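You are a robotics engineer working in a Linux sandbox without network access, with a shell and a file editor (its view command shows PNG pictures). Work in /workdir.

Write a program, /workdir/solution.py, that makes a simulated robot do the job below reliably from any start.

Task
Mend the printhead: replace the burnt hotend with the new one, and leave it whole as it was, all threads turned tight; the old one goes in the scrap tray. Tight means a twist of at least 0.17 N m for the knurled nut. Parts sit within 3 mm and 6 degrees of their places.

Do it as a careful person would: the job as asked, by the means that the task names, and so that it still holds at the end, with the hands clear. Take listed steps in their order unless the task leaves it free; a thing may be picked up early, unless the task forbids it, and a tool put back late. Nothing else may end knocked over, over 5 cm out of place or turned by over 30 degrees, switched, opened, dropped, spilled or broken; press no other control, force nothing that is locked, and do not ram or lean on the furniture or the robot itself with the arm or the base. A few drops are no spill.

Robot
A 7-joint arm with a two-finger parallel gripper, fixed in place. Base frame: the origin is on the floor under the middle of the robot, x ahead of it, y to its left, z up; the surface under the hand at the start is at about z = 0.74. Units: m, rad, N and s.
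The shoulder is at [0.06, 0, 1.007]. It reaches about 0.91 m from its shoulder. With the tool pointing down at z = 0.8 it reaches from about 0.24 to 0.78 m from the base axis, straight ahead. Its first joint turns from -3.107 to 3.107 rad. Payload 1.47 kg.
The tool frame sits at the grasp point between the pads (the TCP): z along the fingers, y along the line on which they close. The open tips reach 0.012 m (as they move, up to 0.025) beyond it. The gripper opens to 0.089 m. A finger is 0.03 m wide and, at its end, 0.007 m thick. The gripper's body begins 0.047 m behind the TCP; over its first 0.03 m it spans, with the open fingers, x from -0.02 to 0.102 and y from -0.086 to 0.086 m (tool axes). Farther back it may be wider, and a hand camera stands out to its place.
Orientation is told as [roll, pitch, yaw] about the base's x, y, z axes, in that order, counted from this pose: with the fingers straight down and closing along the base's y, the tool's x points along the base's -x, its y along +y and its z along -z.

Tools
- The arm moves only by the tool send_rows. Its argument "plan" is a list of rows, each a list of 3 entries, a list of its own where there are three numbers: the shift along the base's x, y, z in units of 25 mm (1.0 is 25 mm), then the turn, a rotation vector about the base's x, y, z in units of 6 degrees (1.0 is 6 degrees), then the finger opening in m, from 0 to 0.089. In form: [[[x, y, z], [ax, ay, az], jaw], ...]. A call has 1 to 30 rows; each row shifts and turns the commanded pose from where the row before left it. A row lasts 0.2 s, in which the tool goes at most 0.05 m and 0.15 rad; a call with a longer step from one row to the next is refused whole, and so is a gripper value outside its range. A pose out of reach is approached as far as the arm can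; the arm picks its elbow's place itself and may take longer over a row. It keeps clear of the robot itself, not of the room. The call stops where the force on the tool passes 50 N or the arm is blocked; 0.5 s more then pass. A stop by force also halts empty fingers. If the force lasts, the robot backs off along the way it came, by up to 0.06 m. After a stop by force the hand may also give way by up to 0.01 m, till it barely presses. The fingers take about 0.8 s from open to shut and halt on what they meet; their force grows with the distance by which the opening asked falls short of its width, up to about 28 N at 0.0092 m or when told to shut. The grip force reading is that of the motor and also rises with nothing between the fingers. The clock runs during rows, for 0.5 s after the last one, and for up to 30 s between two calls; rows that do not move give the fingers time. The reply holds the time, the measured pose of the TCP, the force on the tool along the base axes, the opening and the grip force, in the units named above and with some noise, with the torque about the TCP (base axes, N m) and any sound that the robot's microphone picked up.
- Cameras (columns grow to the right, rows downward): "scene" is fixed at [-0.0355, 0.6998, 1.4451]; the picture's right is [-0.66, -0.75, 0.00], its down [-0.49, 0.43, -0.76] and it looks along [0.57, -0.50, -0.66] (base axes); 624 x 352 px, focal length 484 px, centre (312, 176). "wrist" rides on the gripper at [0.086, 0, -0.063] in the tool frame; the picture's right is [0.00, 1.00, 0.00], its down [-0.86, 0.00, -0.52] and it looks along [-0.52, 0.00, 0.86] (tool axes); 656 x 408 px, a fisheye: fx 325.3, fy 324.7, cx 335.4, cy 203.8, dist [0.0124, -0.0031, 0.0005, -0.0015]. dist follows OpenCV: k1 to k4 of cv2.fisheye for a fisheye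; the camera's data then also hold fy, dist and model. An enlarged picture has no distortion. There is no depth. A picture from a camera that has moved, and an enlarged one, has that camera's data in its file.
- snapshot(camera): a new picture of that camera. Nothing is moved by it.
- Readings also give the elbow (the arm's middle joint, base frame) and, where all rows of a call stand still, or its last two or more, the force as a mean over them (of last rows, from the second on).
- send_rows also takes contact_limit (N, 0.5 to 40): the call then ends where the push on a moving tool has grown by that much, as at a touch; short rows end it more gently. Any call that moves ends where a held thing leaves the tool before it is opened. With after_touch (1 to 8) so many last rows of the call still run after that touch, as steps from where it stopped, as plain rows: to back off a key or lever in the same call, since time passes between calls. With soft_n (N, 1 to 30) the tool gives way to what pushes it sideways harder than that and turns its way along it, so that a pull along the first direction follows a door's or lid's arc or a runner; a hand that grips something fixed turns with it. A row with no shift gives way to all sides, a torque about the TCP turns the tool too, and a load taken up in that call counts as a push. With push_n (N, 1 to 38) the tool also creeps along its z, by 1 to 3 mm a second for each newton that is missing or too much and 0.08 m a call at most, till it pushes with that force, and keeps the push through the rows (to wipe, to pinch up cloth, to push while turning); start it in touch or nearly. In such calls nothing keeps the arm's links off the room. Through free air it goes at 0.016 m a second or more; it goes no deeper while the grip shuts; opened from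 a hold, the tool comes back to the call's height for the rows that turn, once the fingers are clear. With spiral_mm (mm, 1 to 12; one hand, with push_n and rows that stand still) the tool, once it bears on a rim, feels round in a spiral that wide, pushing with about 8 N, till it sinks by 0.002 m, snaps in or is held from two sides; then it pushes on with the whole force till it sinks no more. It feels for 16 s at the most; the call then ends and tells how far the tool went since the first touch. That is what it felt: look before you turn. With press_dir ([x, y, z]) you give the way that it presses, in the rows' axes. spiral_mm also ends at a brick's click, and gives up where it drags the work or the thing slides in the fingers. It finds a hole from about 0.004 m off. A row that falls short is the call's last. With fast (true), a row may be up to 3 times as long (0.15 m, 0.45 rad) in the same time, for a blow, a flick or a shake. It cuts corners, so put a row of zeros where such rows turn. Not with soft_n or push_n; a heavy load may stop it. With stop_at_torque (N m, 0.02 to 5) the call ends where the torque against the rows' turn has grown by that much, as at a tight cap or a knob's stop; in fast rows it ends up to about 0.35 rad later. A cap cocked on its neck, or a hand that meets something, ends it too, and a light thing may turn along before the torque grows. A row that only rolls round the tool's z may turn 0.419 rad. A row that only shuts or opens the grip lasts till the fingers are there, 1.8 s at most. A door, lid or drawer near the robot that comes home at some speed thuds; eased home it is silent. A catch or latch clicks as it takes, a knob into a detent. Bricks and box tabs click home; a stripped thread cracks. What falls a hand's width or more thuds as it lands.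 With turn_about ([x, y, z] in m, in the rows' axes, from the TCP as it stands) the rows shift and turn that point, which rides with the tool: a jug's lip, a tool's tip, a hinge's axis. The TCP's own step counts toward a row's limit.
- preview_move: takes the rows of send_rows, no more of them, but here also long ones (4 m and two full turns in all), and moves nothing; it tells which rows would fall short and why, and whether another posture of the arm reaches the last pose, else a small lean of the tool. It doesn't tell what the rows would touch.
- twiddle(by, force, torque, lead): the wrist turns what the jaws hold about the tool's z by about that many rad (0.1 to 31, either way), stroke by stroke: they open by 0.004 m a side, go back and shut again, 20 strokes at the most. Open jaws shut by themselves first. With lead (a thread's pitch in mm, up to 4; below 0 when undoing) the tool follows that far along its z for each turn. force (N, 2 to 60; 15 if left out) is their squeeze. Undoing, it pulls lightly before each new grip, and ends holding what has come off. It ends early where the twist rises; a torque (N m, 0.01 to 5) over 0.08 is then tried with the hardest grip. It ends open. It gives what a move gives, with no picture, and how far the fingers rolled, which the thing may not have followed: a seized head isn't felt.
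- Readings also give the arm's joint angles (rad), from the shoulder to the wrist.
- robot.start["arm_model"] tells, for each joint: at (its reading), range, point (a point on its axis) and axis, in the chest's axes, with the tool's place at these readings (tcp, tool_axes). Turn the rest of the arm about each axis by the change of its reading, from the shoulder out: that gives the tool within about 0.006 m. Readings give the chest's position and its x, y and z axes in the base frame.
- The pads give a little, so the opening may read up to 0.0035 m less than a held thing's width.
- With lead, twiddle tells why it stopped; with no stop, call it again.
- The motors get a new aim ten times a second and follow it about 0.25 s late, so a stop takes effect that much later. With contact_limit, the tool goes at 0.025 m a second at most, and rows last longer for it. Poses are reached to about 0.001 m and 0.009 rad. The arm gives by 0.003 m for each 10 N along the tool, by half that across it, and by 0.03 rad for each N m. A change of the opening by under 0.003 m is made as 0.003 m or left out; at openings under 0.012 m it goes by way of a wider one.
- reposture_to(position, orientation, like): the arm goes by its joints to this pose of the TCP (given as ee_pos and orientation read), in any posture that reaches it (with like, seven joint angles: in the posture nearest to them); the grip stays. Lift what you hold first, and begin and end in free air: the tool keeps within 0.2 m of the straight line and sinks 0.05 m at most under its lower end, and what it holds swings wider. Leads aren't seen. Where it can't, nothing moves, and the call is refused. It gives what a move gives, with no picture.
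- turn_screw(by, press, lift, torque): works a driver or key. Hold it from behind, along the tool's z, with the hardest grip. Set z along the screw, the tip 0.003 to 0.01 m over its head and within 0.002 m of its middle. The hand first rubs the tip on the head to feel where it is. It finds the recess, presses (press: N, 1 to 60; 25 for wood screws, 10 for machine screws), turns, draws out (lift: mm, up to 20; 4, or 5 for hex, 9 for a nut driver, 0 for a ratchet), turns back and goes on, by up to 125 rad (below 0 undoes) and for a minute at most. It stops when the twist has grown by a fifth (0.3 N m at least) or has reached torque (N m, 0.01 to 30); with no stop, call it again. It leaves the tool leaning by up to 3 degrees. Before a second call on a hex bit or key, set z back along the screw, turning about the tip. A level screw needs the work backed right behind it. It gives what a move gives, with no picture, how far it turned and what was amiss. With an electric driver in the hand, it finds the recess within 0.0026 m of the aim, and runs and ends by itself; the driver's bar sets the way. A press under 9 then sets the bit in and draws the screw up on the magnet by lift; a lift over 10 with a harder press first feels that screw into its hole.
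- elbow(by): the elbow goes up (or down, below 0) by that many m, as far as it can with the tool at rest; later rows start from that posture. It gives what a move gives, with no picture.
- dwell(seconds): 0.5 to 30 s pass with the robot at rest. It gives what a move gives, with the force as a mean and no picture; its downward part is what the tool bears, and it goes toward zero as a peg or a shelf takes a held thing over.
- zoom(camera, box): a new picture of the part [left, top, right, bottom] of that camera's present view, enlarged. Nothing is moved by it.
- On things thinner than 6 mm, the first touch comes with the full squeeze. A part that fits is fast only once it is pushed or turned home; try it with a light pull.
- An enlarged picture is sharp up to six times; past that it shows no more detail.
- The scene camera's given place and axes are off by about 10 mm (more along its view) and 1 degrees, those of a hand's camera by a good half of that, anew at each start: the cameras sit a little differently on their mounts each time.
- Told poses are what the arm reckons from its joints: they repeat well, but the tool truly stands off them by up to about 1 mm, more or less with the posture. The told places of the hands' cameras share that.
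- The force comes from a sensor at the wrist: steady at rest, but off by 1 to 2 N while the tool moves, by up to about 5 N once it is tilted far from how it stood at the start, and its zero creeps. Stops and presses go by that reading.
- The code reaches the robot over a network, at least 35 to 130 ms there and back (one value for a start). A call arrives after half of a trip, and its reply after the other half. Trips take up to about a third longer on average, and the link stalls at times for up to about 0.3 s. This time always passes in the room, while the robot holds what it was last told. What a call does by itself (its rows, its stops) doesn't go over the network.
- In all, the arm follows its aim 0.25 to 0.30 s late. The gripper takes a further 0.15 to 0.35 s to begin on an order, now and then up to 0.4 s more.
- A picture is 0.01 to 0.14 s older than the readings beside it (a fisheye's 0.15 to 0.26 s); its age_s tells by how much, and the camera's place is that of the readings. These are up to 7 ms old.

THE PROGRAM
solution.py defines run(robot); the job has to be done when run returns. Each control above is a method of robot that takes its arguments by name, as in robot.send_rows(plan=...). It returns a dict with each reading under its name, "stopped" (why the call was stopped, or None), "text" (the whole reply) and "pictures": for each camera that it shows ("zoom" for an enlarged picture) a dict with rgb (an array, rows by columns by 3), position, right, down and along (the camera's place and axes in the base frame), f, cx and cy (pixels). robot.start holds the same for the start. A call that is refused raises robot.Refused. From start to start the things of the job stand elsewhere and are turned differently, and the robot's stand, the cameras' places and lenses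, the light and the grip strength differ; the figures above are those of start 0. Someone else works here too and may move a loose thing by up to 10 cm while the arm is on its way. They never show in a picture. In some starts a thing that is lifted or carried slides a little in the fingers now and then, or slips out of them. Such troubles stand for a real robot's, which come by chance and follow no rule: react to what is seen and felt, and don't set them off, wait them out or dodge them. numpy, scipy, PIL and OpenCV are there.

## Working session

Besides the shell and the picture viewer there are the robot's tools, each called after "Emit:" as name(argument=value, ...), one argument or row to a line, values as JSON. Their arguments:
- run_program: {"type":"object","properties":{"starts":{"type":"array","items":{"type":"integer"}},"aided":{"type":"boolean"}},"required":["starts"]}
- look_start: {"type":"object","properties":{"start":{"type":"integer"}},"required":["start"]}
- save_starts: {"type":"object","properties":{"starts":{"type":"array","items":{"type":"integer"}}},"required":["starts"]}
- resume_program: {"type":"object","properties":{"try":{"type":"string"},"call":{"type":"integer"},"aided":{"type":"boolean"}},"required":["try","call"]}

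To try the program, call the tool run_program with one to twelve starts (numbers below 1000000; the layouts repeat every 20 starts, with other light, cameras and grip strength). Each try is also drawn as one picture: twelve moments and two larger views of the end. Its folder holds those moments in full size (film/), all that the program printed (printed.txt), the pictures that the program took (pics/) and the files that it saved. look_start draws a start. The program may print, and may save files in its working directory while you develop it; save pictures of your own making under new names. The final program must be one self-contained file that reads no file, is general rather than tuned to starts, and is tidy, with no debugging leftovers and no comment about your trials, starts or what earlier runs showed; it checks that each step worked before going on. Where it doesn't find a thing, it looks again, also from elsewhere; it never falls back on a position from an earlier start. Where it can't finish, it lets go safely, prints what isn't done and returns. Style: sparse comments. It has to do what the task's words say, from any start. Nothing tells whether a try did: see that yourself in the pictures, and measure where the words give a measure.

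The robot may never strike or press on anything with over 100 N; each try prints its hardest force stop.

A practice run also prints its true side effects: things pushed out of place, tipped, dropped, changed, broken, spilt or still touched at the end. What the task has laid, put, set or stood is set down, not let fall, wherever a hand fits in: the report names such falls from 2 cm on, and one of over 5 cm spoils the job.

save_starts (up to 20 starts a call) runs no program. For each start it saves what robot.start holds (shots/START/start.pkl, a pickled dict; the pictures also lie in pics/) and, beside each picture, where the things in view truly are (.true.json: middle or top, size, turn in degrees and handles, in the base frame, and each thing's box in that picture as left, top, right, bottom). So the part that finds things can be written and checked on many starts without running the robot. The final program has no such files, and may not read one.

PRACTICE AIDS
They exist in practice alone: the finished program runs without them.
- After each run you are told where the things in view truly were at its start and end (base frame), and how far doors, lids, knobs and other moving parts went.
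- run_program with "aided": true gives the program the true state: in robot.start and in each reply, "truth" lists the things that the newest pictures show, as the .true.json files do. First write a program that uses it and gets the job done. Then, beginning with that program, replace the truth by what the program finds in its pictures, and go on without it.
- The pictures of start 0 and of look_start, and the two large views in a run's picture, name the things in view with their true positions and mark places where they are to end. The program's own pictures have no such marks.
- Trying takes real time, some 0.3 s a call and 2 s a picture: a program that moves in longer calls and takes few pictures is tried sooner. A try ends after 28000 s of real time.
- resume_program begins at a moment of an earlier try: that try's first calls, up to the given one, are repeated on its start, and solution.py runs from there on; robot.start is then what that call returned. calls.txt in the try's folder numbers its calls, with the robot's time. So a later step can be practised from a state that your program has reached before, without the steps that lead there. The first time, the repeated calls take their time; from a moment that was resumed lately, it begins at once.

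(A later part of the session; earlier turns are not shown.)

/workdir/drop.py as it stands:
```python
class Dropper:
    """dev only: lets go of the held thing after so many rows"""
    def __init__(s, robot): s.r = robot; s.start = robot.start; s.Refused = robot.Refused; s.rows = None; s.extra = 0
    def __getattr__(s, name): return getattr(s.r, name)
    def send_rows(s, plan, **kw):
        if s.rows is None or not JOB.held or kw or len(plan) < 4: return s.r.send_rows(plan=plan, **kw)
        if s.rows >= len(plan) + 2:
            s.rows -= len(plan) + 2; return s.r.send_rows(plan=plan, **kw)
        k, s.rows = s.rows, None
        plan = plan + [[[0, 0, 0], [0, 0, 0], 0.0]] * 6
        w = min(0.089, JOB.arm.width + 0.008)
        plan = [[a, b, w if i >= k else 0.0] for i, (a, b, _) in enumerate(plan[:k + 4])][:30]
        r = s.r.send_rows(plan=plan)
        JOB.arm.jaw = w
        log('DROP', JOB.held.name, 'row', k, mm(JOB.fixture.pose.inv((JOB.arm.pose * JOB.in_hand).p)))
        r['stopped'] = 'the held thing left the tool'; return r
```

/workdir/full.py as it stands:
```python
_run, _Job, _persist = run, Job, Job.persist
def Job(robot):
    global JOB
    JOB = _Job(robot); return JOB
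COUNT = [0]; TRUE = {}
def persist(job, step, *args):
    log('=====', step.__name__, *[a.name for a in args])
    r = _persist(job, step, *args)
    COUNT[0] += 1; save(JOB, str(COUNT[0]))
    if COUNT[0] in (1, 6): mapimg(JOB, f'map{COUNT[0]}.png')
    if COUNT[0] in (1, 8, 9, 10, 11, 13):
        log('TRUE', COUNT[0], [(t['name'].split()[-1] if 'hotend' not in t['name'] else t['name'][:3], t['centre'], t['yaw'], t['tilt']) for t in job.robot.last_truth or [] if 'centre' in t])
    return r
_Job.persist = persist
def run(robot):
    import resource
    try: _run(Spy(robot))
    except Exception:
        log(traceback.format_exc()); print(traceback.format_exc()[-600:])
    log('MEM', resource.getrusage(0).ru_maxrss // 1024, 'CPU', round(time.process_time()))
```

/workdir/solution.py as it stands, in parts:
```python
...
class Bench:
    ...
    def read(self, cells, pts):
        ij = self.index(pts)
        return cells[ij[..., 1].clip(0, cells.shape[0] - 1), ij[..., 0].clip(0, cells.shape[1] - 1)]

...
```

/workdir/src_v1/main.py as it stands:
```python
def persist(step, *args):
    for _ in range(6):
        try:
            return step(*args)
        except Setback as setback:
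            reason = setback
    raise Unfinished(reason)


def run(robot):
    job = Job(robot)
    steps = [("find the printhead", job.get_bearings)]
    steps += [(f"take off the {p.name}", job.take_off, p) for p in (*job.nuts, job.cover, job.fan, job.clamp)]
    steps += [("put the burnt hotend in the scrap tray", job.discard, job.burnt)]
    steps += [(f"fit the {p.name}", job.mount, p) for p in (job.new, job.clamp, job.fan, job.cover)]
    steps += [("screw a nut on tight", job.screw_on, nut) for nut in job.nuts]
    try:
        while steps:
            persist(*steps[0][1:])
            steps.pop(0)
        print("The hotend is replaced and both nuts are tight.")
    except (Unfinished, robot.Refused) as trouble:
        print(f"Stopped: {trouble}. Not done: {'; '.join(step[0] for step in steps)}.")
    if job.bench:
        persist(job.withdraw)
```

```bash
cd /workdir && wc -l src/*.py && ls
```

```text
  127 src/arm.py
  105 src/bench.py
  188 src/geometry.py
   30 src/head.py
  696 src/job.py
   16 src/main.py
  129 src/shapes.py
  126 src/things.py
  335 src/vision.py
 1752 total
build.py
cal0.pkl
dev.py
dev0.py
dev1.py
drop.py
dv.py
e1.py
e10.py
e11.py
e12.py
e2.py
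e3.py
e4.py
e5.py
e6.py
e7.py
e8.py
e9.py
ed.py
final_v1.py
fitview.py
full.py
mont.py
pics
rep.py
runs
seed.txt
shots
solution.py
src
src_v1
start0
stress.py
summ.py
t1.py
t10.py
t11.py
t12.py
t13.py
t14.py
t15.py
t16.py
t17.py
t18.py
t19.py
t2.py
t20.py
t21.py
t22.py
t23.py
t24.py
t25.py
t26.py
t27.py
t28.py
t29.py
t3.py
t30.py
t31.py
t32.py
t4.py
t5.py
t6.py
t7.py
t8.py
t9.py
vt.py
```

```bash
cd /workdir && cat src/job.py
```

```text
# The job

ON_STUD = (0.2 * MM, 0.2 * MM, 3 * MM, 0.003, 0.003, 0.001)
IN_HAND = (4 * MM, 0.6 * MM, 3 * MM, 0.005, 0.06, 0.01)
NUT_IN_HAND = (0.2 * MM, 0.3 * MM, 3 * MM, 0.001, 0.001, 0.001)
SEATED = (3 * MM, 3 * MM, 3 * MM, 0.05, 0.05, 0.05)
CRADLED = (3 * MM, 3 * MM, 3 * MM, 0.02, 0.3, 0.05)
NEARLY = (MM, MM, MM, 0.01, 0.01, 0.01)
SURE, PLAIN, CERTAIN = 0.5, 0.6, 0.7
HOVER, ROOMY, THREAD, PITCH = 35 * MM, 15 * MM, 6.2 * MM, MM
SNUG, TIGHT, LEAST_TIGHT = 0.16, 0.28, 0.21
LOOKOUTS = ((0.08, -0.04, 0), (-0.08, -0.04, -180), (0, -0.1, -90), (0.12, -0.1, -150), (-0.12, -0.1, -30))
NUDGES = np.array([(0, 0, 0), (0, 0, 0), (0, 1, 0), (0, -1, 0), (1, 0, 0), (-1, 0, 0)]) * MM


class Job:
    def __init__(self, robot):
        self.robot, self.arm = robot, Arm(robot)
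        self.nuts, self.cover, self.fan, self.clamp, self.burnt, self.new, self.tray = make_things()
        self.fixture = Thing("fixture", fixture_shape(), 1)
        self.things = [self.fixture, *self.nuts, self.cover, self.fan, self.clamp, self.burnt, self.new, self.tray]
        self.bench = self.held = self.grip = self.in_hand = None
        self.tried_places, self.bumps, self.setbacks = [], [], 0

    def persist(self, step, *args):
        """Begins a step again after a setback, with less liking for the grip that was used."""
        self.bumps, self.setbacks = [], 0
        while self.setbacks < 8:
            try:
                return step(*args)
            except (Setback, self.robot.Refused, ValueError) as setback:
                reason = setback
                self.setbacks += 1
                if self.grip:
                    self.grip.cost += 10
        raise Unfinished(reason)

    def bodies(self, *but):
        return [(t.shape, t.pose) for t in self.things if t.pose and t is not self.held and t not in but]

    def load(self):
        return [(self.held.shape, self.arm.pose * self.in_hand)] if self.held else []

    def seat(self, thing):
        return self.fixture.pose * thing.seat

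    def over(self, x, y, z, yaw):
        return self.fixture.pose * hand(x, y, z, yaw * DEG)

    # Moving

    def fits(self, tool, opening, heights, margin=4 * MM):
        """Whether the hand can stand there with that opening."""
        opening = round(opening, 3)
        return (self.arm.reaches(tool) and self.bench.headroom(heights, tool(finger_points(opening))) > 0.5 * MM
                and self.bench.headroom(heights, hand_points(tool, opening)) > margin)

    def travel(self, goal, opening=None):
        """Up, across and down to the goal, as low as the things on the way allow."""
        arm = self.arm
        opening = arm.jaw if self.held or opening is None else opening
        if arm.askew > 0.8:
            arm.call("elbow", by=0.15)
            self.check_hold()
        if arm.askew > 1.5 and not leans_far(arm.aim):
            with suppress(self.robot.Refused):
                self.swing_to(self.over(0, -0.12, 0.32, -90))
        widths = {round(w, 3) for w in (arm.width, arm.width if self.held else opening)}
        points = [finger_points(w) for w in widths]
        if self.held:
            points.append(self.in_hand(box_points(self.held.shape)))
        points, heights = np.concatenate(points), grow(self.bench.heights(self.bodies()), 6 * MM)
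        way = [arm.aim] + arm.line(Pose((*goal.p[:2], arm.aim.p[2]), goal.R), 0.015)
        gaps = [self.bench.headroom(heights, np.r_[tool(points), hand_points(tool, max(widths))]) for tool in way]
        need = arm.aim.p[2] - np.array(gaps) + 8 * MM
        ramp = np.linspace(arm.aim.p[2], goal.p[2], len(way))
        if self.held:
            ramp[1:-1] = ramp.min()
        need = np.maximum(need, ramp)
        k = np.arange(len(way))
        need = (need - 0.012 * (np.abs(k[:, None] - k) - 1).clip(0)).max(1)
        went = need[0] < arm.aim.p[2] + MM or arm.lift(need[0] - arm.aim.p[2])
        arm.jaw = opening
        went = went and arm.follow([tool.raised(z - tool.p[2]) for tool, z in zip(way, need)][1:], hold=1)
        if went and arm.aim.p[2] > goal.p[2] + MM:
            went = arm.move(goal, 0.01, hold=1, contact_limit=8)
        if np.linalg.norm(arm.pose.p - arm.aim.p) > 1.5 * MM:
            arm.aim = arm.pose
        self.check_hold()
        if not went:
            raise Blocked(f"the arm was stopped on its way: {arm.stopped or 'out of reach'}")

    # Finding

    def look(self, point=None, radius=None):
        """A hand picture, enlarged about the point if one is given."""
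        view = self.arm.snapshot() if point is None else self.arm.zoom(point, radius)
        view.blind += self.load()
        return view

    def find_printhead(self):
        shape = printhead_shape([*self.nuts, self.cover, self.clamp])
        places = grid(0.85, 6 * MM) + (0, 0, TABLE)
        places = places[np.abs(np.hypot(places[:, 0], places[:, 1]) - 0.55) < 0.3]

        def candidates(view):
            found = hunt(view, shape, places, np.arange(24) * 15 * DEG)[:1]
            # Of its two like sides, the nozzle's is the one toward the robot.
            return [(score, pose if pose.R[:, 1] @ pose.p > 0 else pose.turned(PI)) for score, pose in found]

        def lookouts():
            seen = [c for pic in self.robot.start["pictures"].values() for c in candidates(View(pic))]
            for _, pose in sorted(seen, key=lambda c: -c[0]):
                yield pose * hand(-0.02, -0.12, 0.29)
            for angle in np.array((30, 60, 0, -30, -60, 90)) * DEG:
                yield at(yaw=angle) * hand(0.42, 0, TABLE + 0.33, -PI / 2)

        for tool in lookouts():
            try:
                self.swing_to(tool)
            except self.robot.Refused:
                continue
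            for score, pose in candidates(self.arm.snapshot()):
                if score > 0.12:
                    self.fixture.pose = pose
                    return shape
        raise Unfinished("the printhead was not found")

    def swing_to(self, tool):
        """Goes to a high pose with the elbow up, which leaves the wrist free to turn."""
        arm = self.arm
        if arm.aim.p[2] < TABLE + 0.32:
            arm.lift(TABLE + 0.32 - arm.aim.p[2], 0.03)
        arm.call("reposture_to", position=tool.p.tolist(), orientation=[0, 0, float(heading(tool))],
                 like=[float(azimuth(tool.p)), 0, 0, 1.9, 0, 1.4, float(wrist_angle(tool))])
        arm.aim = tool
        arm.move(tool, hold=1)

    def get_bearings(self):
        """Finds the fixture, the hand camera's true place, the tray, the new hotend and the free mat."""
        arm, shape = self.arm, self.find_printhead()
        surveys = []
        for x, y, yaw in LOOKOUTS[:2]:
            arm.move(self.over(x, y, 0.27, yaw), 0.03, hold=2)
            surveys.append(arm.snapshot())
        arm.mount.cast = np.mean([view.mat_colour[:2] for view in surveys], 0) - MAT_CHROMA
        self.bench = Bench(self.fixture.pose, surveys, [(shape, self.fixture.pose)])
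        views = []
        for x, y, yaw in ((0, 0, -180), (0, -0.02, -90), (0.03, -0.04, 0), (-0.02, 0.01, 0)):
            self.travel(self.over(x, y, 0.14, yaw))
            views.append(arm.zoom(self.fixture.pose((0, 0, 0.03)), 0.1))
        support, self.fixture.pose = fit_mount(views, shape, self.fixture.pose)
        if support < 0.7:
            raise Setback("the printhead could not be made out from close by")
        for part in (*self.nuts, self.cover, self.fan, self.clamp, self.burnt):
            part.pose = self.seat(part)
        bench, free = self.bench, self.bench.relief(self.bodies()) == 0
        for thing in (self.tray, self.new):
            places = bench.cells[::2, ::2][(free & (bench.off_mat < thing.shape.radius))[::2, ::2]] + thing.resting().p
            found = [f for view in surveys for f in hunt(view, thing.shape, places, thing.yaws)]
            thing.pose = max([(0.05, None), *found], key=lambda f: f[0])[1]
            thing.last = self.fixture.pose
        self.bench = Bench(self.fixture.pose, surveys, self.bodies())

    def sight(self, thing, guess, reach=10 * MM):
        """The thing's pose from a close picture, or None if it is not about there."""
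        shape, others = thing.shape, self.bodies(thing)
        view = self.look(guess(shape.middle), max(0.07, shape.radius + 0.025))
        turns = (0,) if thing in self.nuts and abs(guess.R[2, 2]) > 0.9 else np.arange(-9, 10, 3) * DEG
        shifts = grid(30 * MM, 1.2 * MM) if thing is self.tray else grid(reach, 0.8 * MM)
        pose, _ = best_shift(view, shape, [guess.turned(a) for a in turns], shifts, others)
        pose = slide([view], shape, pose, others)
        return pose if view.support(shape, refine([view], shape, pose, NEARLY, others), others) > PLAIN else None

    def best_grip(self, thing, pose):
        """The cheapest grip with room to open and to shut; only as a last resort may the hand brush the leaflet."""
        tiers = [(extra, self.bench.heights(self.bodies(thing), give), margin) for extra, give, margin in
                 ((0, 0, ROOMY), (20, 0, 4 * MM), (150, 4 * MM, 4 * MM), (250, 9 * MM, 4 * MM))]
        costs = {grip: grip.cost + 45 * sum(cdist(grip.tips(pose), tips).min() < 8 * MM for tips in self.bumps)
                 for grip in thing.grips if grip.suits(pose)}
        options = [(cost + extra, grip, room) for grip, cost in costs.items() for extra, *room in tiers]
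        return next((grip for _, grip, room in sorted(options, key=lambda o: o[0])
                     if all(self.fits(grip.tool(pose), w, *room) for w in (grip.opening, grip.width - 3 * MM))), None)

    def inspect(self, thing, guess):
        """Goes over the guessed place and looks. True if the thing is there."""
        thing.pose, grip = guess, self.best_grip(thing, guess)
        try:
            if grip:
                self.grip = grip
                self.travel(grip.tool(guess, HOVER), grip.opening)
            else:
                self.travel(self.lookout(guess.p, 0.13))
        except (Blocked, self.robot.Refused):
            thing.lose(guess)
            raise
        thing.lose(guess)
        thing.pose = self.sight(thing, guess)
        if thing.pose:
            thing.searched.clear()
        return thing.pose is not None

    def lookout(self, point, height, turn=0.0):
        """A pose from which the hand camera shows that point."""
        for back in sorted(np.arange(-0.1, 0.3, 0.02), key=abs):
            tool = at(*point[:2], 0, azimuth(point)) * hand(-back, 0, TABLE + height, turn - PI / 2)
            if self.arm.reaches(tool):
                break
        return tool.raised(max(0, 0.02 - self.bench.headroom(self.bench.leaflet + TABLE, hand_points(tool, 0.089))))

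    def locate(self, thing):
        """Leaves the hand over the thing, its pose fresh. Looks further afield if it has gone."""
        if thing.pose and self.inspect(thing, thing.pose):
            return
        doubtful = [(0, None)]
        for place in self.leads(thing):
            with suppress(Blocked):
                support, pose = self.recognise(thing, place)
                if support < CERTAIN:
                    doubtful.append((support, pose))
                elif self.inspect(thing, pose):
                    return
        support, pose = max(doubtful, key=lambda fit: fit[0])
        if support < SURE or not self.inspect(thing, pose):
            raise Setback(f"the {thing.name} was not found")

    def leads(self, thing):
        """From one lookout after another, the two likeliest places that have not been searched lately."""
        bench, last = self.bench, thing.last(thing.shape.middle)
        tops = bench.cells + (bench.relief(self.bodies(), STUD_LENGTH) + 8 * MM)[..., None] * Z

        def distance(place):
            return np.linalg.norm((tops - place)[..., :2], axis=2)

        hunch = 0.4 * np.exp(-distance(last) / 0.04) + 0.2 * np.exp(-distance(self.fixture.pose.p) / 0.04)
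        within = (bench.off_mat < thing.shape.radius) & (bench.leaflet == 0) & (np.abs(distance(0) - 0.56) < 0.28)
        tools = [self.lookout(last, 0.22)] + [self.over(x, y, 0.27, yaw) for x, y, yaw in LOOKOUTS]
        for tool in filter(self.arm.reaches, tools):
            self.travel(tool, 0.089)
            clues = ndimage.gaussian_filter(self.clues(thing, tops) * within, thing.shape.radius / 2.5 / CELL)
            for _ in range(2):
                scores = (hunch + clues * np.exp(-distance(last) / (0.15 + 0.1 * len(thing.searched)))) * within
                for place in thing.searched:
                    scores[distance(place) < 0.035] = 0
                thing.searched.append(tops.reshape(-1, 3)[scores.argmax()])
                yield thing.searched[-1]

    def clues(self, thing, tops):
        """For each cell, whether a new picture shows the thing's colour there, plus whether something lies there."""
        bench, view, bodies, colour = self.bench, self.look(), self.bodies(), thing.shape.colour
        alike = view.silhouette([(shape, pose) for shape, pose in bodies if colour in shape.spots])
        own = view.sample(view.colours[colour] * ~alike, view.project(tops))
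        return own + (bench.seen(view, bodies)[1] & (bench.bare | bench.clutter))

    def recognise(self, thing, place):
        """The support and the pose of the thing, however it lies, from two pictures of that place."""
        views = []
        for turn in (-0.7, 0.7):
            self.travel(self.lookout(place, max(0.14, place[2] - TABLE + 0.11), turn))
            views.append(self.look(place, max(0.08, thing.shape.radius + 0.035)))
        seats = [self.seat(thing).raised(THREAD * (thing in self.nuts))] if thing.seat else []

        def among(others):
            floor = TABLE - grow(-self.bench.relief(others, STUD_LENGTH), 4 * MM)
            return identify(views, thing, place, lambda pts: pts[..., 2] - self.bench.read(floor, pts), others, seats)

        missing = self.recheck(views, place)
        support, pose = among(self.bodies())
        if missing and support < CERTAIN:
            # They may have been knocked away, not just covered.
            without = among(self.bodies(*missing))
            if without[0] > CERTAIN:
                support, pose = without
                for neighbour in missing:
                    neighbour.lose(neighbour.pose)
        for view in views:
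            self.bench.update(view, self.bodies() + [(thing.shape, pose)] * int(support > SURE))
        return support, pose and min(thing.twins(pose), key=lambda twin: np.linalg.norm(twin.to(thing.last)[3:]))

    def recheck(self, views, place):
        """Corrects the poses of the loose things about that place; tells which parts among them do not show."""
        missing = []
        for thing in self.things:
            if (thing.pose and thing is not self.held and np.hypot(*self.fixture.pose.inv(thing.pose.p)[:2]) > 0.05
                    and np.linalg.norm(thing.pose.p - place) < thing.shape.radius + 0.05):
                shape, others = thing.shape, self.bodies(thing)
< truncated lines 287-392 >
... view

    # Putting down

    def touch_down(self, goal, beyond, force=2.5):
        """Lowers the held thing till it bears on something; tells how far above the goal that was."""
        arm = self.arm
        arm.lift(goal.p[2] - beyond - arm.pose.p[2], MM, contact_limit=force)
        self.check_hold()
        return arm.pose.p[2] - goal.p[2]

    def let_go(self, pose):
        self.arm.set_jaw(self.grip.opening)
        self.held.pose, self.held, self.tried_places = pose, None, []
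        self.arm.lift(HOVER, hold=1)

    def lay(self, target):
        goal = target * self.in_hand.inv
        self.arm.move(goal.raised(5 * MM), 4 * MM, contact_limit=5)
        self.check_hold()
        if self.touch_down(goal, 8 * MM) > 4 * MM:
            raise Setback(f"something is in the way of the {self.held.name}")
        self.let_go(self.held.levelled(target) if self.grip.use == "turn" else target)

    def free_place(self):
        """A pose on the bare mat at which the held thing can be left and taken up again."""
        thing, bench, home = self.held, self.bench, self.fixture.pose
        hands = [(finger_shape(round(t.grips[0].opening, 3)), t.grips[0].tool(t.pose))
                 for t in self.things if t.grips and t.pose and t is not thing]
        whole = [(t.shape, self.seat(t)) for t in (self.clamp, self.cover, *self.nuts)]
        room, heights = bench.room(self.bodies() + hands), bench.heights(self.bodies() + whole)
        cells = bench.cells[::4, ::4][room[::4, ::4] > 0.02]
        far = np.linalg.norm(cells - home.p, axis=1) + sum(
            np.linalg.norm((cells - place)[:, :2], axis=1) < 0.04 for place in self.tried_places)
        fingers = self.in_hand.inv(finger_points(round(self.grip.opening, 3)))
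        footprint = np.r_[box_points(thing.shape)[::3], fingers[::7]]
        rest, options = thing.resting(self.grip.then), []
        for turn in np.array((0, 180, 90, -90, 45, -45, 135, -135)) * DEG:
            pose = at(yaw=home.yaw + turn) * rest
            gaps = bench.read(room, cells[:, None] + pose(footprint)).min(1)
            costs = far + 10 * (0.02 - gaps).clip(0) + 0.1 * (turn != 0)
            options += [(costs[k], pose.shifted(cells[k])) for k in np.argsort(costs)[:300] if gaps[k] > 3 * MM]
        onward = [grip for grip in thing.grips if grip.use != "move" and grip.suits(rest)]
        for _, pose in sorted(options, key=lambda o: o[0]):
            if self.fits(pose * self.in_hand.inv, self.grip.opening, heights, ROOMY) and any(
                    self.fits(grip.tool(thing.levelled(pose)), grip.opening, heights, ROOMY) for grip in onward):
                return pose
        raise Unfinished(f"there is no room for the {thing.name}")

    def park(self):
        thing = self.held
        for _ in range(4):
            target = self.free_place()
            self.tried_places.append(target.p)
            self.travel((target * self.in_hand.inv).raised(0.03))
            if not self.grip.edge_on:
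                self.regard()
            self.bench.update(self.look(), self.bodies())
            if self.bench.read(self.bench.room(self.bodies()), target(box_points(thing.shape))).min() > 0:
                return self.lay(target)
        raise Setback(f"no bare place was found for the {thing.name}")

    def scrap(self):
        """Lays the held hotend in the tray, as near to its middle as the arm reaches."""
        tray, thing = self.tray, self.held
        if not tray.pose:
            self.locate(tray)
        heights = self.bench.heights(self.bodies())
        options = [(np.linalg.norm(shift) + 0.003 * abs(wrist_angle(pose * self.in_hand.inv)), pose)
                   for shift in grid(0.025, 0.005) for yaw in np.arange(24) * 15 * DEG
                   for pose in [tray.pose * at(*shift[:2], 4 * MM, yaw) * thing.resting()]]
        walls = grow(heights, 6 * MM)
        for _, target in sorted(options, key=lambda o: o[0]):
            goal = target * self.in_hand.inv
            if self.bench.headroom(walls, target(box_points(thing.shape))) > -MM and self.fits(
                    goal, self.grip.opening, walls - MM):
                self.travel(goal.raised(0.035))
                self.regard()
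                seen = self.sight(tray, tray.pose)
                if not seen or np.linalg.norm(seen.p - tray.pose.p) > 6 * MM:
                    raise Setback("the scrap tray has moved")
                return self.lay(target)
        self.park()
        raise Setback("the scrap tray is out of reach")

    def put_in(self):
        """Lowers the held part into its seat, a nut onto the start of its thread, and lets go."""
        arm, thing = self.arm, self.held
        heights = self.bench.heights(self.bodies())
        seats = thing.twins(self.seat(thing).raised(THREAD * (thing in self.nuts)))
        target = next((s for s in seats if self.fits(s * self.in_hand.inv, self.grip.opening, heights)), None)
        if not target:
            raise Setback(f"the {thing.name} cannot be put in as it is held")
        self.travel((target * self.in_hand.inv).raised(thing.entry + 8 * MM))
        for attempt in range(6):
            seat = self.as_seen(self.regard(), self.clamp if thing is self.fan else self.fixture) * target
            gap = (self.tuck_in if thing is self.fan else self.lower_in)(seat, attempt)
            if gap < 1.5 * MM:
                return self.let_go(target)
            arm.lift(thing.entry + 4 * MM - gap, 3 * MM)
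            self.check_hold()
        raise Setback(f"the {thing.name} did not go in")

    def as_seen(self, view, base):
        """The small shift and turn by which this picture shows the base off its known pose."""
        others = self.bodies(base) + self.load()
        pose = slide([view], base.shape, base.pose, others)
        return pose * base.pose.inv if view.support(base.shape, pose, others) > SURE else Pose()

    def lower_in(self, seat, attempt):
        """Straight down; tells how far above the seat the part came to rest."""
        arm, thing = self.arm, self.held
        goal = seat * self.in_hand.inv
        above = goal.shifted(seat.R @ NUDGES[attempt]).raised(thing.entry + 3 * MM)
        arm.move(above, 4 * MM)
        arm.settle(above)
        if self.touch_down(goal, 3 * MM, 4) > 1.5 * MM and thing is not self.new:
            arm.call("send_rows", plan=[[[0, 0, 0], [0, 0, 0], 0.0]] * 3, push_n=8, spiral_mm=2)
            self.check_hold()
        return arm.pose.p[2] - goal.p[2]

    def tuck_in(self, seat, attempt):
        """One corner first, against the two walls there, then level; tells the gap that is left."""
        arm, tool = self.arm, self.in_hand.inv
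        corner = (seat * at(yaw=PI / 4 + attempt * PI / 2)).R[:, 0]
        tilted = Pose(seat.p, rot(*np.cross((0, 0, 5 * DEG), corner)) @ seat.R)
        start, goal = tilted.shifted(-2.2 * MM * corner) * tool, seat * tool
        arm.move(start.raised(self.held.entry + 4 * MM), 4 * MM)
        self.touch_down(start, MM)
        arm.move(arm.aim.shifted(4.4 * MM * corner), MM)
        arm.move(goal.shifted(2 * MM * corner).raised(MM), 0.7 * MM, contact_limit=12)
        arm.move(goal.raised(arm.aim.p[2] - goal.p[2]), MM)
        return self.touch_down(goal, 3 * MM, 4)

    # Threads

    def nut_height(self, nut):
        """How far above its seat the nut is on its stud, or None if it is not there."""
        seat, others = self.seat(nut), self.bodies(nut)
        view = self.arm.zoom(seat((0, 0, 0.01)), 0.06)
        shifts = np.array([(x, y, z) for x, y, _ in grid(0.5 * MM, 0.5 * MM) for z in np.arange(-1, 13, 0.4) * MM])
        pose, _ = best_shift(view, nut.shape, [seat], shifts, others)
        pose = refine([view], nut.shape, pose, ON_STUD, others)
        if view.support(nut.shape, pose, others) > SURE:
            nut.pose = seat.raised(pose.p[2] - seat.p[2])
            return pose.p[2] - seat.p[2]
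        return None

    def arc(self, nut):
        """The headings between which the hand has room to turn the nut, in the tightening direction."""
        heights, arcs = self.bench.heights(self.bodies(nut)), []
        for side in (-1, 1):
            yaws = azimuth(nut.pose.p) - PI - side * np.arange(2.5, 0.05, -0.1)
            tools = [hand(*self.seat(nut)(nut.grips[0].pose.p), yaw) for yaw in yaws]
            room = np.minimum.accumulate([self.bench.headroom(heights, hand_points(tool, 0.036)) for tool in tools])
            free = yaws[room > min(0.03, room[8] - MM)]
            arcs.append((len(free) + room[len(free) - 1] if room[8] > 0.01 else 0, free.max(), free.min()))
        score, first, last = max(arcs)
        if not score:
            raise Unfinished("the hand has no room to turn a nut")
        return first, last

    def round_nut(self, nut, yaw):
        return hand(*nut.pose(nut.grips[0].pose.p), yaw)

    def on_stud(self, nut):
        if not nut.pose:
            self.locate(nut)
        if np.linalg.norm(nut.pose.p - self.seat(nut).p) > 0.01:
            return False
        self.grip = nut.grips[0]
        self.travel(self.grip.tool(self.seat(nut), HOVER), self.grip.opening)
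        return self.nut_height(nut) is not None

    def stroke(self, nut, start, end, step, torque=None):
        """Grips the nut and turns it from one heading to the other. False if the torque was reached."""
        arm, way = self.arm, np.sign(start - end)
        goal = self.round_nut(nut, start)
        arm.set_jaw(self.grip.opening)
        arm.roll(wrap(heading(arm.aim) - start + way * 0.8) - way * 0.8)
        arm.settle(goal, 0.7 * MM)
        idle = arm.now["ft_torque"][2]
        arm.set_jaw(0)
        if abs(arm.width - self.grip.width) > 2 * MM:
            arm.set_jaw(self.grip.opening)
            raise Setback("a nut is not on its stud")
        arm.lift(-way * 1.3 * MM)
        limit = {"stop_at_torque": max(0.1, torque + idle - arm.now["ft_torque"][2])} if torque else {}
        went = arm.roll(start - end, step, **limit)
        if not went and "torque" not in arm.stopped:
            arm.set_jaw(self.grip.opening)
            raise Setback(f"the hand could not turn a nut: {arm.stopped}")
        turned = wrap(heading(arm.pose) - start + way * 0.8) - way * 0.8
        height = np.clip(nut.pose.p[2] - self.seat(nut).p[2] + turned / (2 * PI) * PITCH, 0, THREAD)
        nut.pose = self.seat(nut).raised(height)
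        return went

    def step_round(self, nut, yaw):
        goal = self.round_nut(nut, yaw)
        self.travel(goal.raised(0.02), self.grip.opening)
        if not self.arm.move(goal, 4 * MM, contact_limit=6):
            raise Setback("the fingers met something at a nut")

    def unscrew(self, nut):
        """Ends with the nut in the fingers."""
        arm, (first, last) = self.arm, self.arc(nut)
        self.step_round(nut, last)
        for count in range(1, 60):
            self.stroke(nut, last, first, 0.4)
            if nut.pose.p[2] - self.seat(nut).p[2] > THREAD - 1.5 * MM:
                self.held, self.in_hand = nut, arm.pose.inv * nut.pose.raised(MM)
                if arm.lift(4 * MM, MM, contact_limit=4):
                    self.in_hand = self.grip.pose.inv
                    return self.check_hold()
                self.held = None
            if count % 6 == 0:
                arm.set_jaw(self.grip.opening)
                self.nut_height(nut)
        arm.set_jaw(self.grip.opening)
        raise Setback("a nut did not come off")

    def tighten(self, nut):
        arm, (first, last) = self.arm, self.arc(nut)
        self.step_round(nut, first)
        torque = TIGHT
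        for count in range(1, 60):
            near = nut.pose.p[2] - self.seat(nut).p[2] < 1.2 * MM
            free = self.stroke(nut, first, last, 0.12 if near else 0.4, SNUG)
            tight = not free and not self.stroke(nut, first, first - 0.7, 0.03, torque)
            if near and not free:
                # A weak grip may slip below the torque asked for.
                torque = max(LEAST_TIGHT, torque - 0.02)
            if tight or count % 6 == 0:
                arm.set_jaw(self.grip.opening)
                height = self.nut_height(nut)
                if tight and height is not None and height < 1.5 * MM:
                    return
                if tight:
                    raise Setback("a nut jams before it is home")
        arm.set_jaw(self.grip.opening)
        raise Setback("a nut did not get tight")

    # Steps; each can be begun again after a setback

    def take_off(self, part):
        if not self.held:
            if part in self.nuts and self.on_stud(part):
                self.unscrew(part)
            else:
                self.pick(part)
        self.park()

    def discard(self, part):
        self.locate(self.tray)
        if not self.held:
            self.locate(part)
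            # Even if it has fallen into the tray, it is set down properly where the hand fits in.
            if self.in_tray(part) and (self.setbacks > 2 or not self.best_grip(part, part.pose)):
                return
            self.fetch(part)
        self.scrap()
        self.locate(part)
        if not self.in_tray(part):
            raise Setback(f"the {part.name} is not in the tray")

    def in_tray(self, thing):
        return self.tray.pose and (np.abs(self.tray.pose.inv(thing.pose.p)[:2]) < (0.05, 0.04)).all()

    def mount(self, part):
        for _ in range(6):
            self.fetch(part)
            self.put_in()
            if self.sits_right(part):
                return
        raise Setback(f"the {part.name} does not sit right")

    def sits_right(self, part):
        """The hotend's roll is measured too, as it can roll in its cradle when it is let go."""
        view, others = self.look(part.pose(part.shape.middle), 0.07), self.bodies(part)
        pose, _ = best_shift(view, part.shape, [part.pose], grid(1.5 * MM, 0.5 * MM), others)
        pose = refine([view], part.shape, pose, CRADLED if part.rolls else SEATED, others, pose.R)
        miss = part.pose.to(pose)
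        return (view.support(part.shape, pose, others) > SURE and np.linalg.norm(miss[:3]) < 2.5 * MM
                and np.linalg.norm(miss[3:]) < (3.6 if part.rolls else 4.5) * DEG
                and (part.rolls or pose.tilt < 1.8 * DEG))

    def screw_on(self, nut):
        if self.held or not self.on_stud(nut):
            self.fetch(nut)
            self.put_in()
            if self.nut_height(nut) is None:
                raise Setback("a nut did not stay on its stud")
        self.tighten(nut)

    def withdraw(self):
        """Sets down whatever is held and takes the hand away."""
        arm = self.arm
        with suppress(Setback, Unfinished):
            if self.held:
                self.park()
        if self.held:
            arm.lift(TABLE - arm.aim.p[2], 3 * MM, contact_limit=3)
        if self.grip:
            arm.set_jaw(max(arm.jaw, self.grip.opening))
        arm.lift(max(0.0, TABLE + 0.22 - arm.aim.p[2]), 0.015)
```

```bash
cd /workdir && sed -n 278,396p src/job.py; cat src/main.py; cat build.py; cat stress.py
```

```text
        return support, pose and min(thing.twins(pose), key=lambda twin: np.linalg.norm(twin.to(thing.last)[3:]))

    def recheck(self, views, place):
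        """Corrects the poses of the loose things about that place; tells which parts among them do not show."""
        missing = []
        for thing in self.things:
            if (thing.pose and thing is not self.held and np.hypot(*self.fixture.pose.inv(thing.pose.p)[:2]) > 0.05
                    and np.linalg.norm(thing.pose.p - place) < thing.shape.radius + 0.05):
                shape, others = thing.shape, self.bodies(thing)
                pose, _ = best_shift(views[0], shape, [thing.pose], grid(10 * MM, MM), others)
                pose = slide(views, shape, pose, others)
                if max(view.support(shape, pose, others) for view in views) > PLAIN:
                    thing.pose = pose
                elif thing is not self.tray:
                    missing.append(thing)
        return missing

    # Taking hold

    def approach(self, thing):
        """Brings the open fingers round the thing."""
        arm = self.arm
        self.locate(thing)
        grip = self.best_grip(thing, thing.pose)
        if not grip:
            self.draw_out(thing)
            raise Setback(f"the fingers had no room at the {thing.name}")
        goal, self.grip = grip.tool(thing.pose), grip
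        if np.abs(arm.aim.to(goal)[3:]).max() > 0.2 or abs(arm.jaw - grip.opening) > MM:
            self.travel(grip.tool(thing.pose, HOVER), grip.opening)
        arm.move(grip.tool(thing.pose, HOVER - 8 * MM))
        if not arm.move(goal, 5 * MM, hold=1, contact_limit=6):
            self.misgrip(thing, f"the fingers met something at the {thing.name}")
        pose = self.sight(thing, thing.pose, 4 * MM)
        if pose and grip.edge_on:
            pose = thing.pose
        if not pose or np.linalg.norm(pose.p - thing.pose.p) > 2.5 * MM:
            raise Setback(f"the {thing.name} has moved")
        thing.pose = pose
        arm.settle(grip.tool(pose))

    def draw_out(self, thing):
        """Draws a hemmed-in thing into the open, with the shut fingertips on its top."""
        arm, bench, pose = self.arm, self.bench, thing.pose
        heights, body = bench.heights(self.bodies(thing)), pose(thing.shape.outside)
        top = np.array((*pose(thing.shape.middle)[:2], body[:, 2].max() + MM))

        def hindrance(shift):
            way = np.concatenate([body + shift * k for k in (0.3, 0.6, 1, 1.4)])
            return np.sum((bench.read(heights, way) > way[:, 2] + 3 * MM) | (bench.read(bench.off_mat, way) > 0))

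        shifts = sorted((np.array((*xy, 0)) for r in (0.025, 0.05) for xy in circle(r, n=12)), key=hindrance)
        for shift in (s for s in shifts[:12] if self.best_grip(thing, pose.shifted(s))):
            for ahead, lean, yaw in product((0, 6 * MM), (0, 15 * DEG, -15 * DEG), np.arange(12) * 30 * DEG):
                start = hand(*top + ahead * shift / np.linalg.norm(shift), yaw, lean) * at(z=-tip_reach(0))
                if self.fits(start, 0, heights) and self.fits(start.shifted(shift), 0, heights):
                    self.travel(start.raised(0.015), 0.0)
                    thing.lose(pose.shifted(shift))
                    arm.lift(TABLE - top[2] - 0.012, 2 * MM, contact_limit=2)
                    arm.move(arm.aim.shifted(shift), 3 * MM, push_n=3)
                    arm.aim = arm.pose
                    arm.lift(HOVER)
                    return

    def misgrip(self, thing, reason):
        """Backs away, so that the thing is looked at anew, and notes where the fingers were sent."""
        self.bumps.append(self.grip.tips(thing.pose))
        self.arm.set_jaw(self.grip.opening)
        self.arm.move(self.grip.tool(thing.pose, HOVER), 0.01)
        thing.lose(thing.pose)
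        raise Setback(reason)

    def pick(self, thing):
        arm = self.arm
        self.approach(thing)
        arm.set_jaw(0)
        if abs(arm.width - self.grip.width) > 3 * MM:
            self.misgrip(thing, f"the {thing.name} was not gripped well")
        x, _, z = arm.pose.inv(thing.pose.p)
        self.held, self.in_hand = thing, Pose((x, self.grip.pose.inv.p[1], z), self.grip.pose.inv.R)
        arm.lift(6 * MM, 2 * MM)
        self.check_hold()

    def fetch(self, part):
        """Takes the part as its seat needs it, after laying it out anew as often as that takes."""
        for _ in range(7):
            if self.held:
                self.park()
            self.pick(part)
            if self.grip.use == "seat" and self.grip.squared(part.pose).tilt < 4 * DEG:
                return
        raise Setback(f"the {part.name} could not be taken the right way up")

    def check_hold(self):
        thing = self.held
        if thing and ("left the tool" in self.arm.stopped or self.arm.width < self.grip.width - 4 * MM):
            self.held, self.tried_places = None, []
            thing.lose(self.arm.pose * self.in_hand)
            raise Setback(f"the {thing.name} slipped out of the fingers")

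    def regard(self):
        """Measures how the held thing sits in the fingers."""
        shape, guess = self.held.shape, self.arm.pose * self.in_hand
        view = self.arm.zoom(guess(shape.middle), max(0.06, shape.radius + 0.015))
        tool, pivot = view.tool, at(z=18 * MM)
        tilts, shifts, spread = range(-12, 13, 3), grid(7 * MM, 0.7 * MM)[:, (0, 2, 1)], IN_HAND
        if self.held in self.nuts:
            # A nut is too small to tell its distance, so it is taken to slide straight down.
            tilts, shifts, spread = (0,), shifts[shifts[:, 0] == 0], NUT_IN_HAND
        poses = [tool * pivot * Pose(R=rot(y=a * DEG)) * pivot.inv * self.in_hand for a in tilts]
        pose, _ = best_shift(view, shape, poses, shifts @ tool.R.T, self.bodies())
        pose = refine([view], shape, pose, spread, self.bodies(), tool.R)
        if view.support(shape, pose, self.bodies()) > SURE:
            self.in_hand = tool.inv * pose
        return view

    # Putting down

    def touch_down(self, goal, beyond, force=2.5):
def run(robot):
    job = Job(robot)
    steps = [("find the printhead", job.get_bearings)]
    steps += [(f"take off the {p.name}", job.take_off, p) for p in (*job.nuts, job.cover, job.fan, job.clamp)]
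    steps += [("put the burnt hotend in the scrap tray", job.discard, job.burnt)]
    steps += [(f"fit the {p.name}", job.mount, p) for p in (job.new, job.clamp, job.fan, job.cover)]
    steps += [(f"screw the {nut.name} on tight", job.screw_on, nut) for nut in job.nuts]
    try:
        while steps:
            job.persist(*steps[0][1:])
            steps.pop(0)
        print("The hotend is replaced and both nuts are tight.")
    except Unfinished as trouble:
        print(f"Stopped: {trouble}. Not done: {'; '.join(step[0] for step in steps)}.")
    with suppress(robot.Refused):
        job.withdraw()
import sys,os
MODS=['head','geometry','shapes','vision','things','bench','arm','job','main']
src='\n\n'.join(open(f'/workdir/src/{n}.py').read().rstrip()+'\n' for n in MODS if os.path.exists(f'/workdir/src/{n}.py'))
for f in sys.argv[1:]: src+='\n\n'+open(f).read()
open('/workdir/solution.py','w').write(src)
compile(src,'solution.py','exec')
# whole job with forced drops (build: dev.py drop.py full.py stress.py)
_pick = _Job.pick
DROPPED = set()
def pick(job, thing):
    _pick(job, thing); arm_drop(job, thing)
def arm_drop(job, thing):
    key = (COUNT[0], thing.name)
    if key not in DROPPED and RNG.random() < (0.9 if 'burnt' in thing.name else 0.3):
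        DROPPED.add(key); job.robot.r.rows = int(RNG.integers(3, 26))
_Job.pick = pick
_unscrew = _Job.unscrew
def unscrew(job, nut):
    _unscrew(job, nut); arm_drop(job, nut)
_Job.unscrew = unscrew
_let_go = _Job.let_go
def let_go(job, pose):
    job.robot.r.rows = None; _let_go(job, pose)
_Job.let_go = let_go
_run2 = run
def run(robot):
    global RNG
    RNG = np.random.default_rng(int(np.array(robot.start['pictures']['wrist']['rgb']).sum()))
    _run2(Dropper(robot))
```

```bash
cd /workdir && python3 build.py dev.py drop.py full.py stress.py && python3 -c "import ast;ast.parse(open('solution.py').read())" && du -sh runs && df -h /workdir | tail -1
```

```text
11G	runs
/dev/vda        252G   13G   70G  15% /
```

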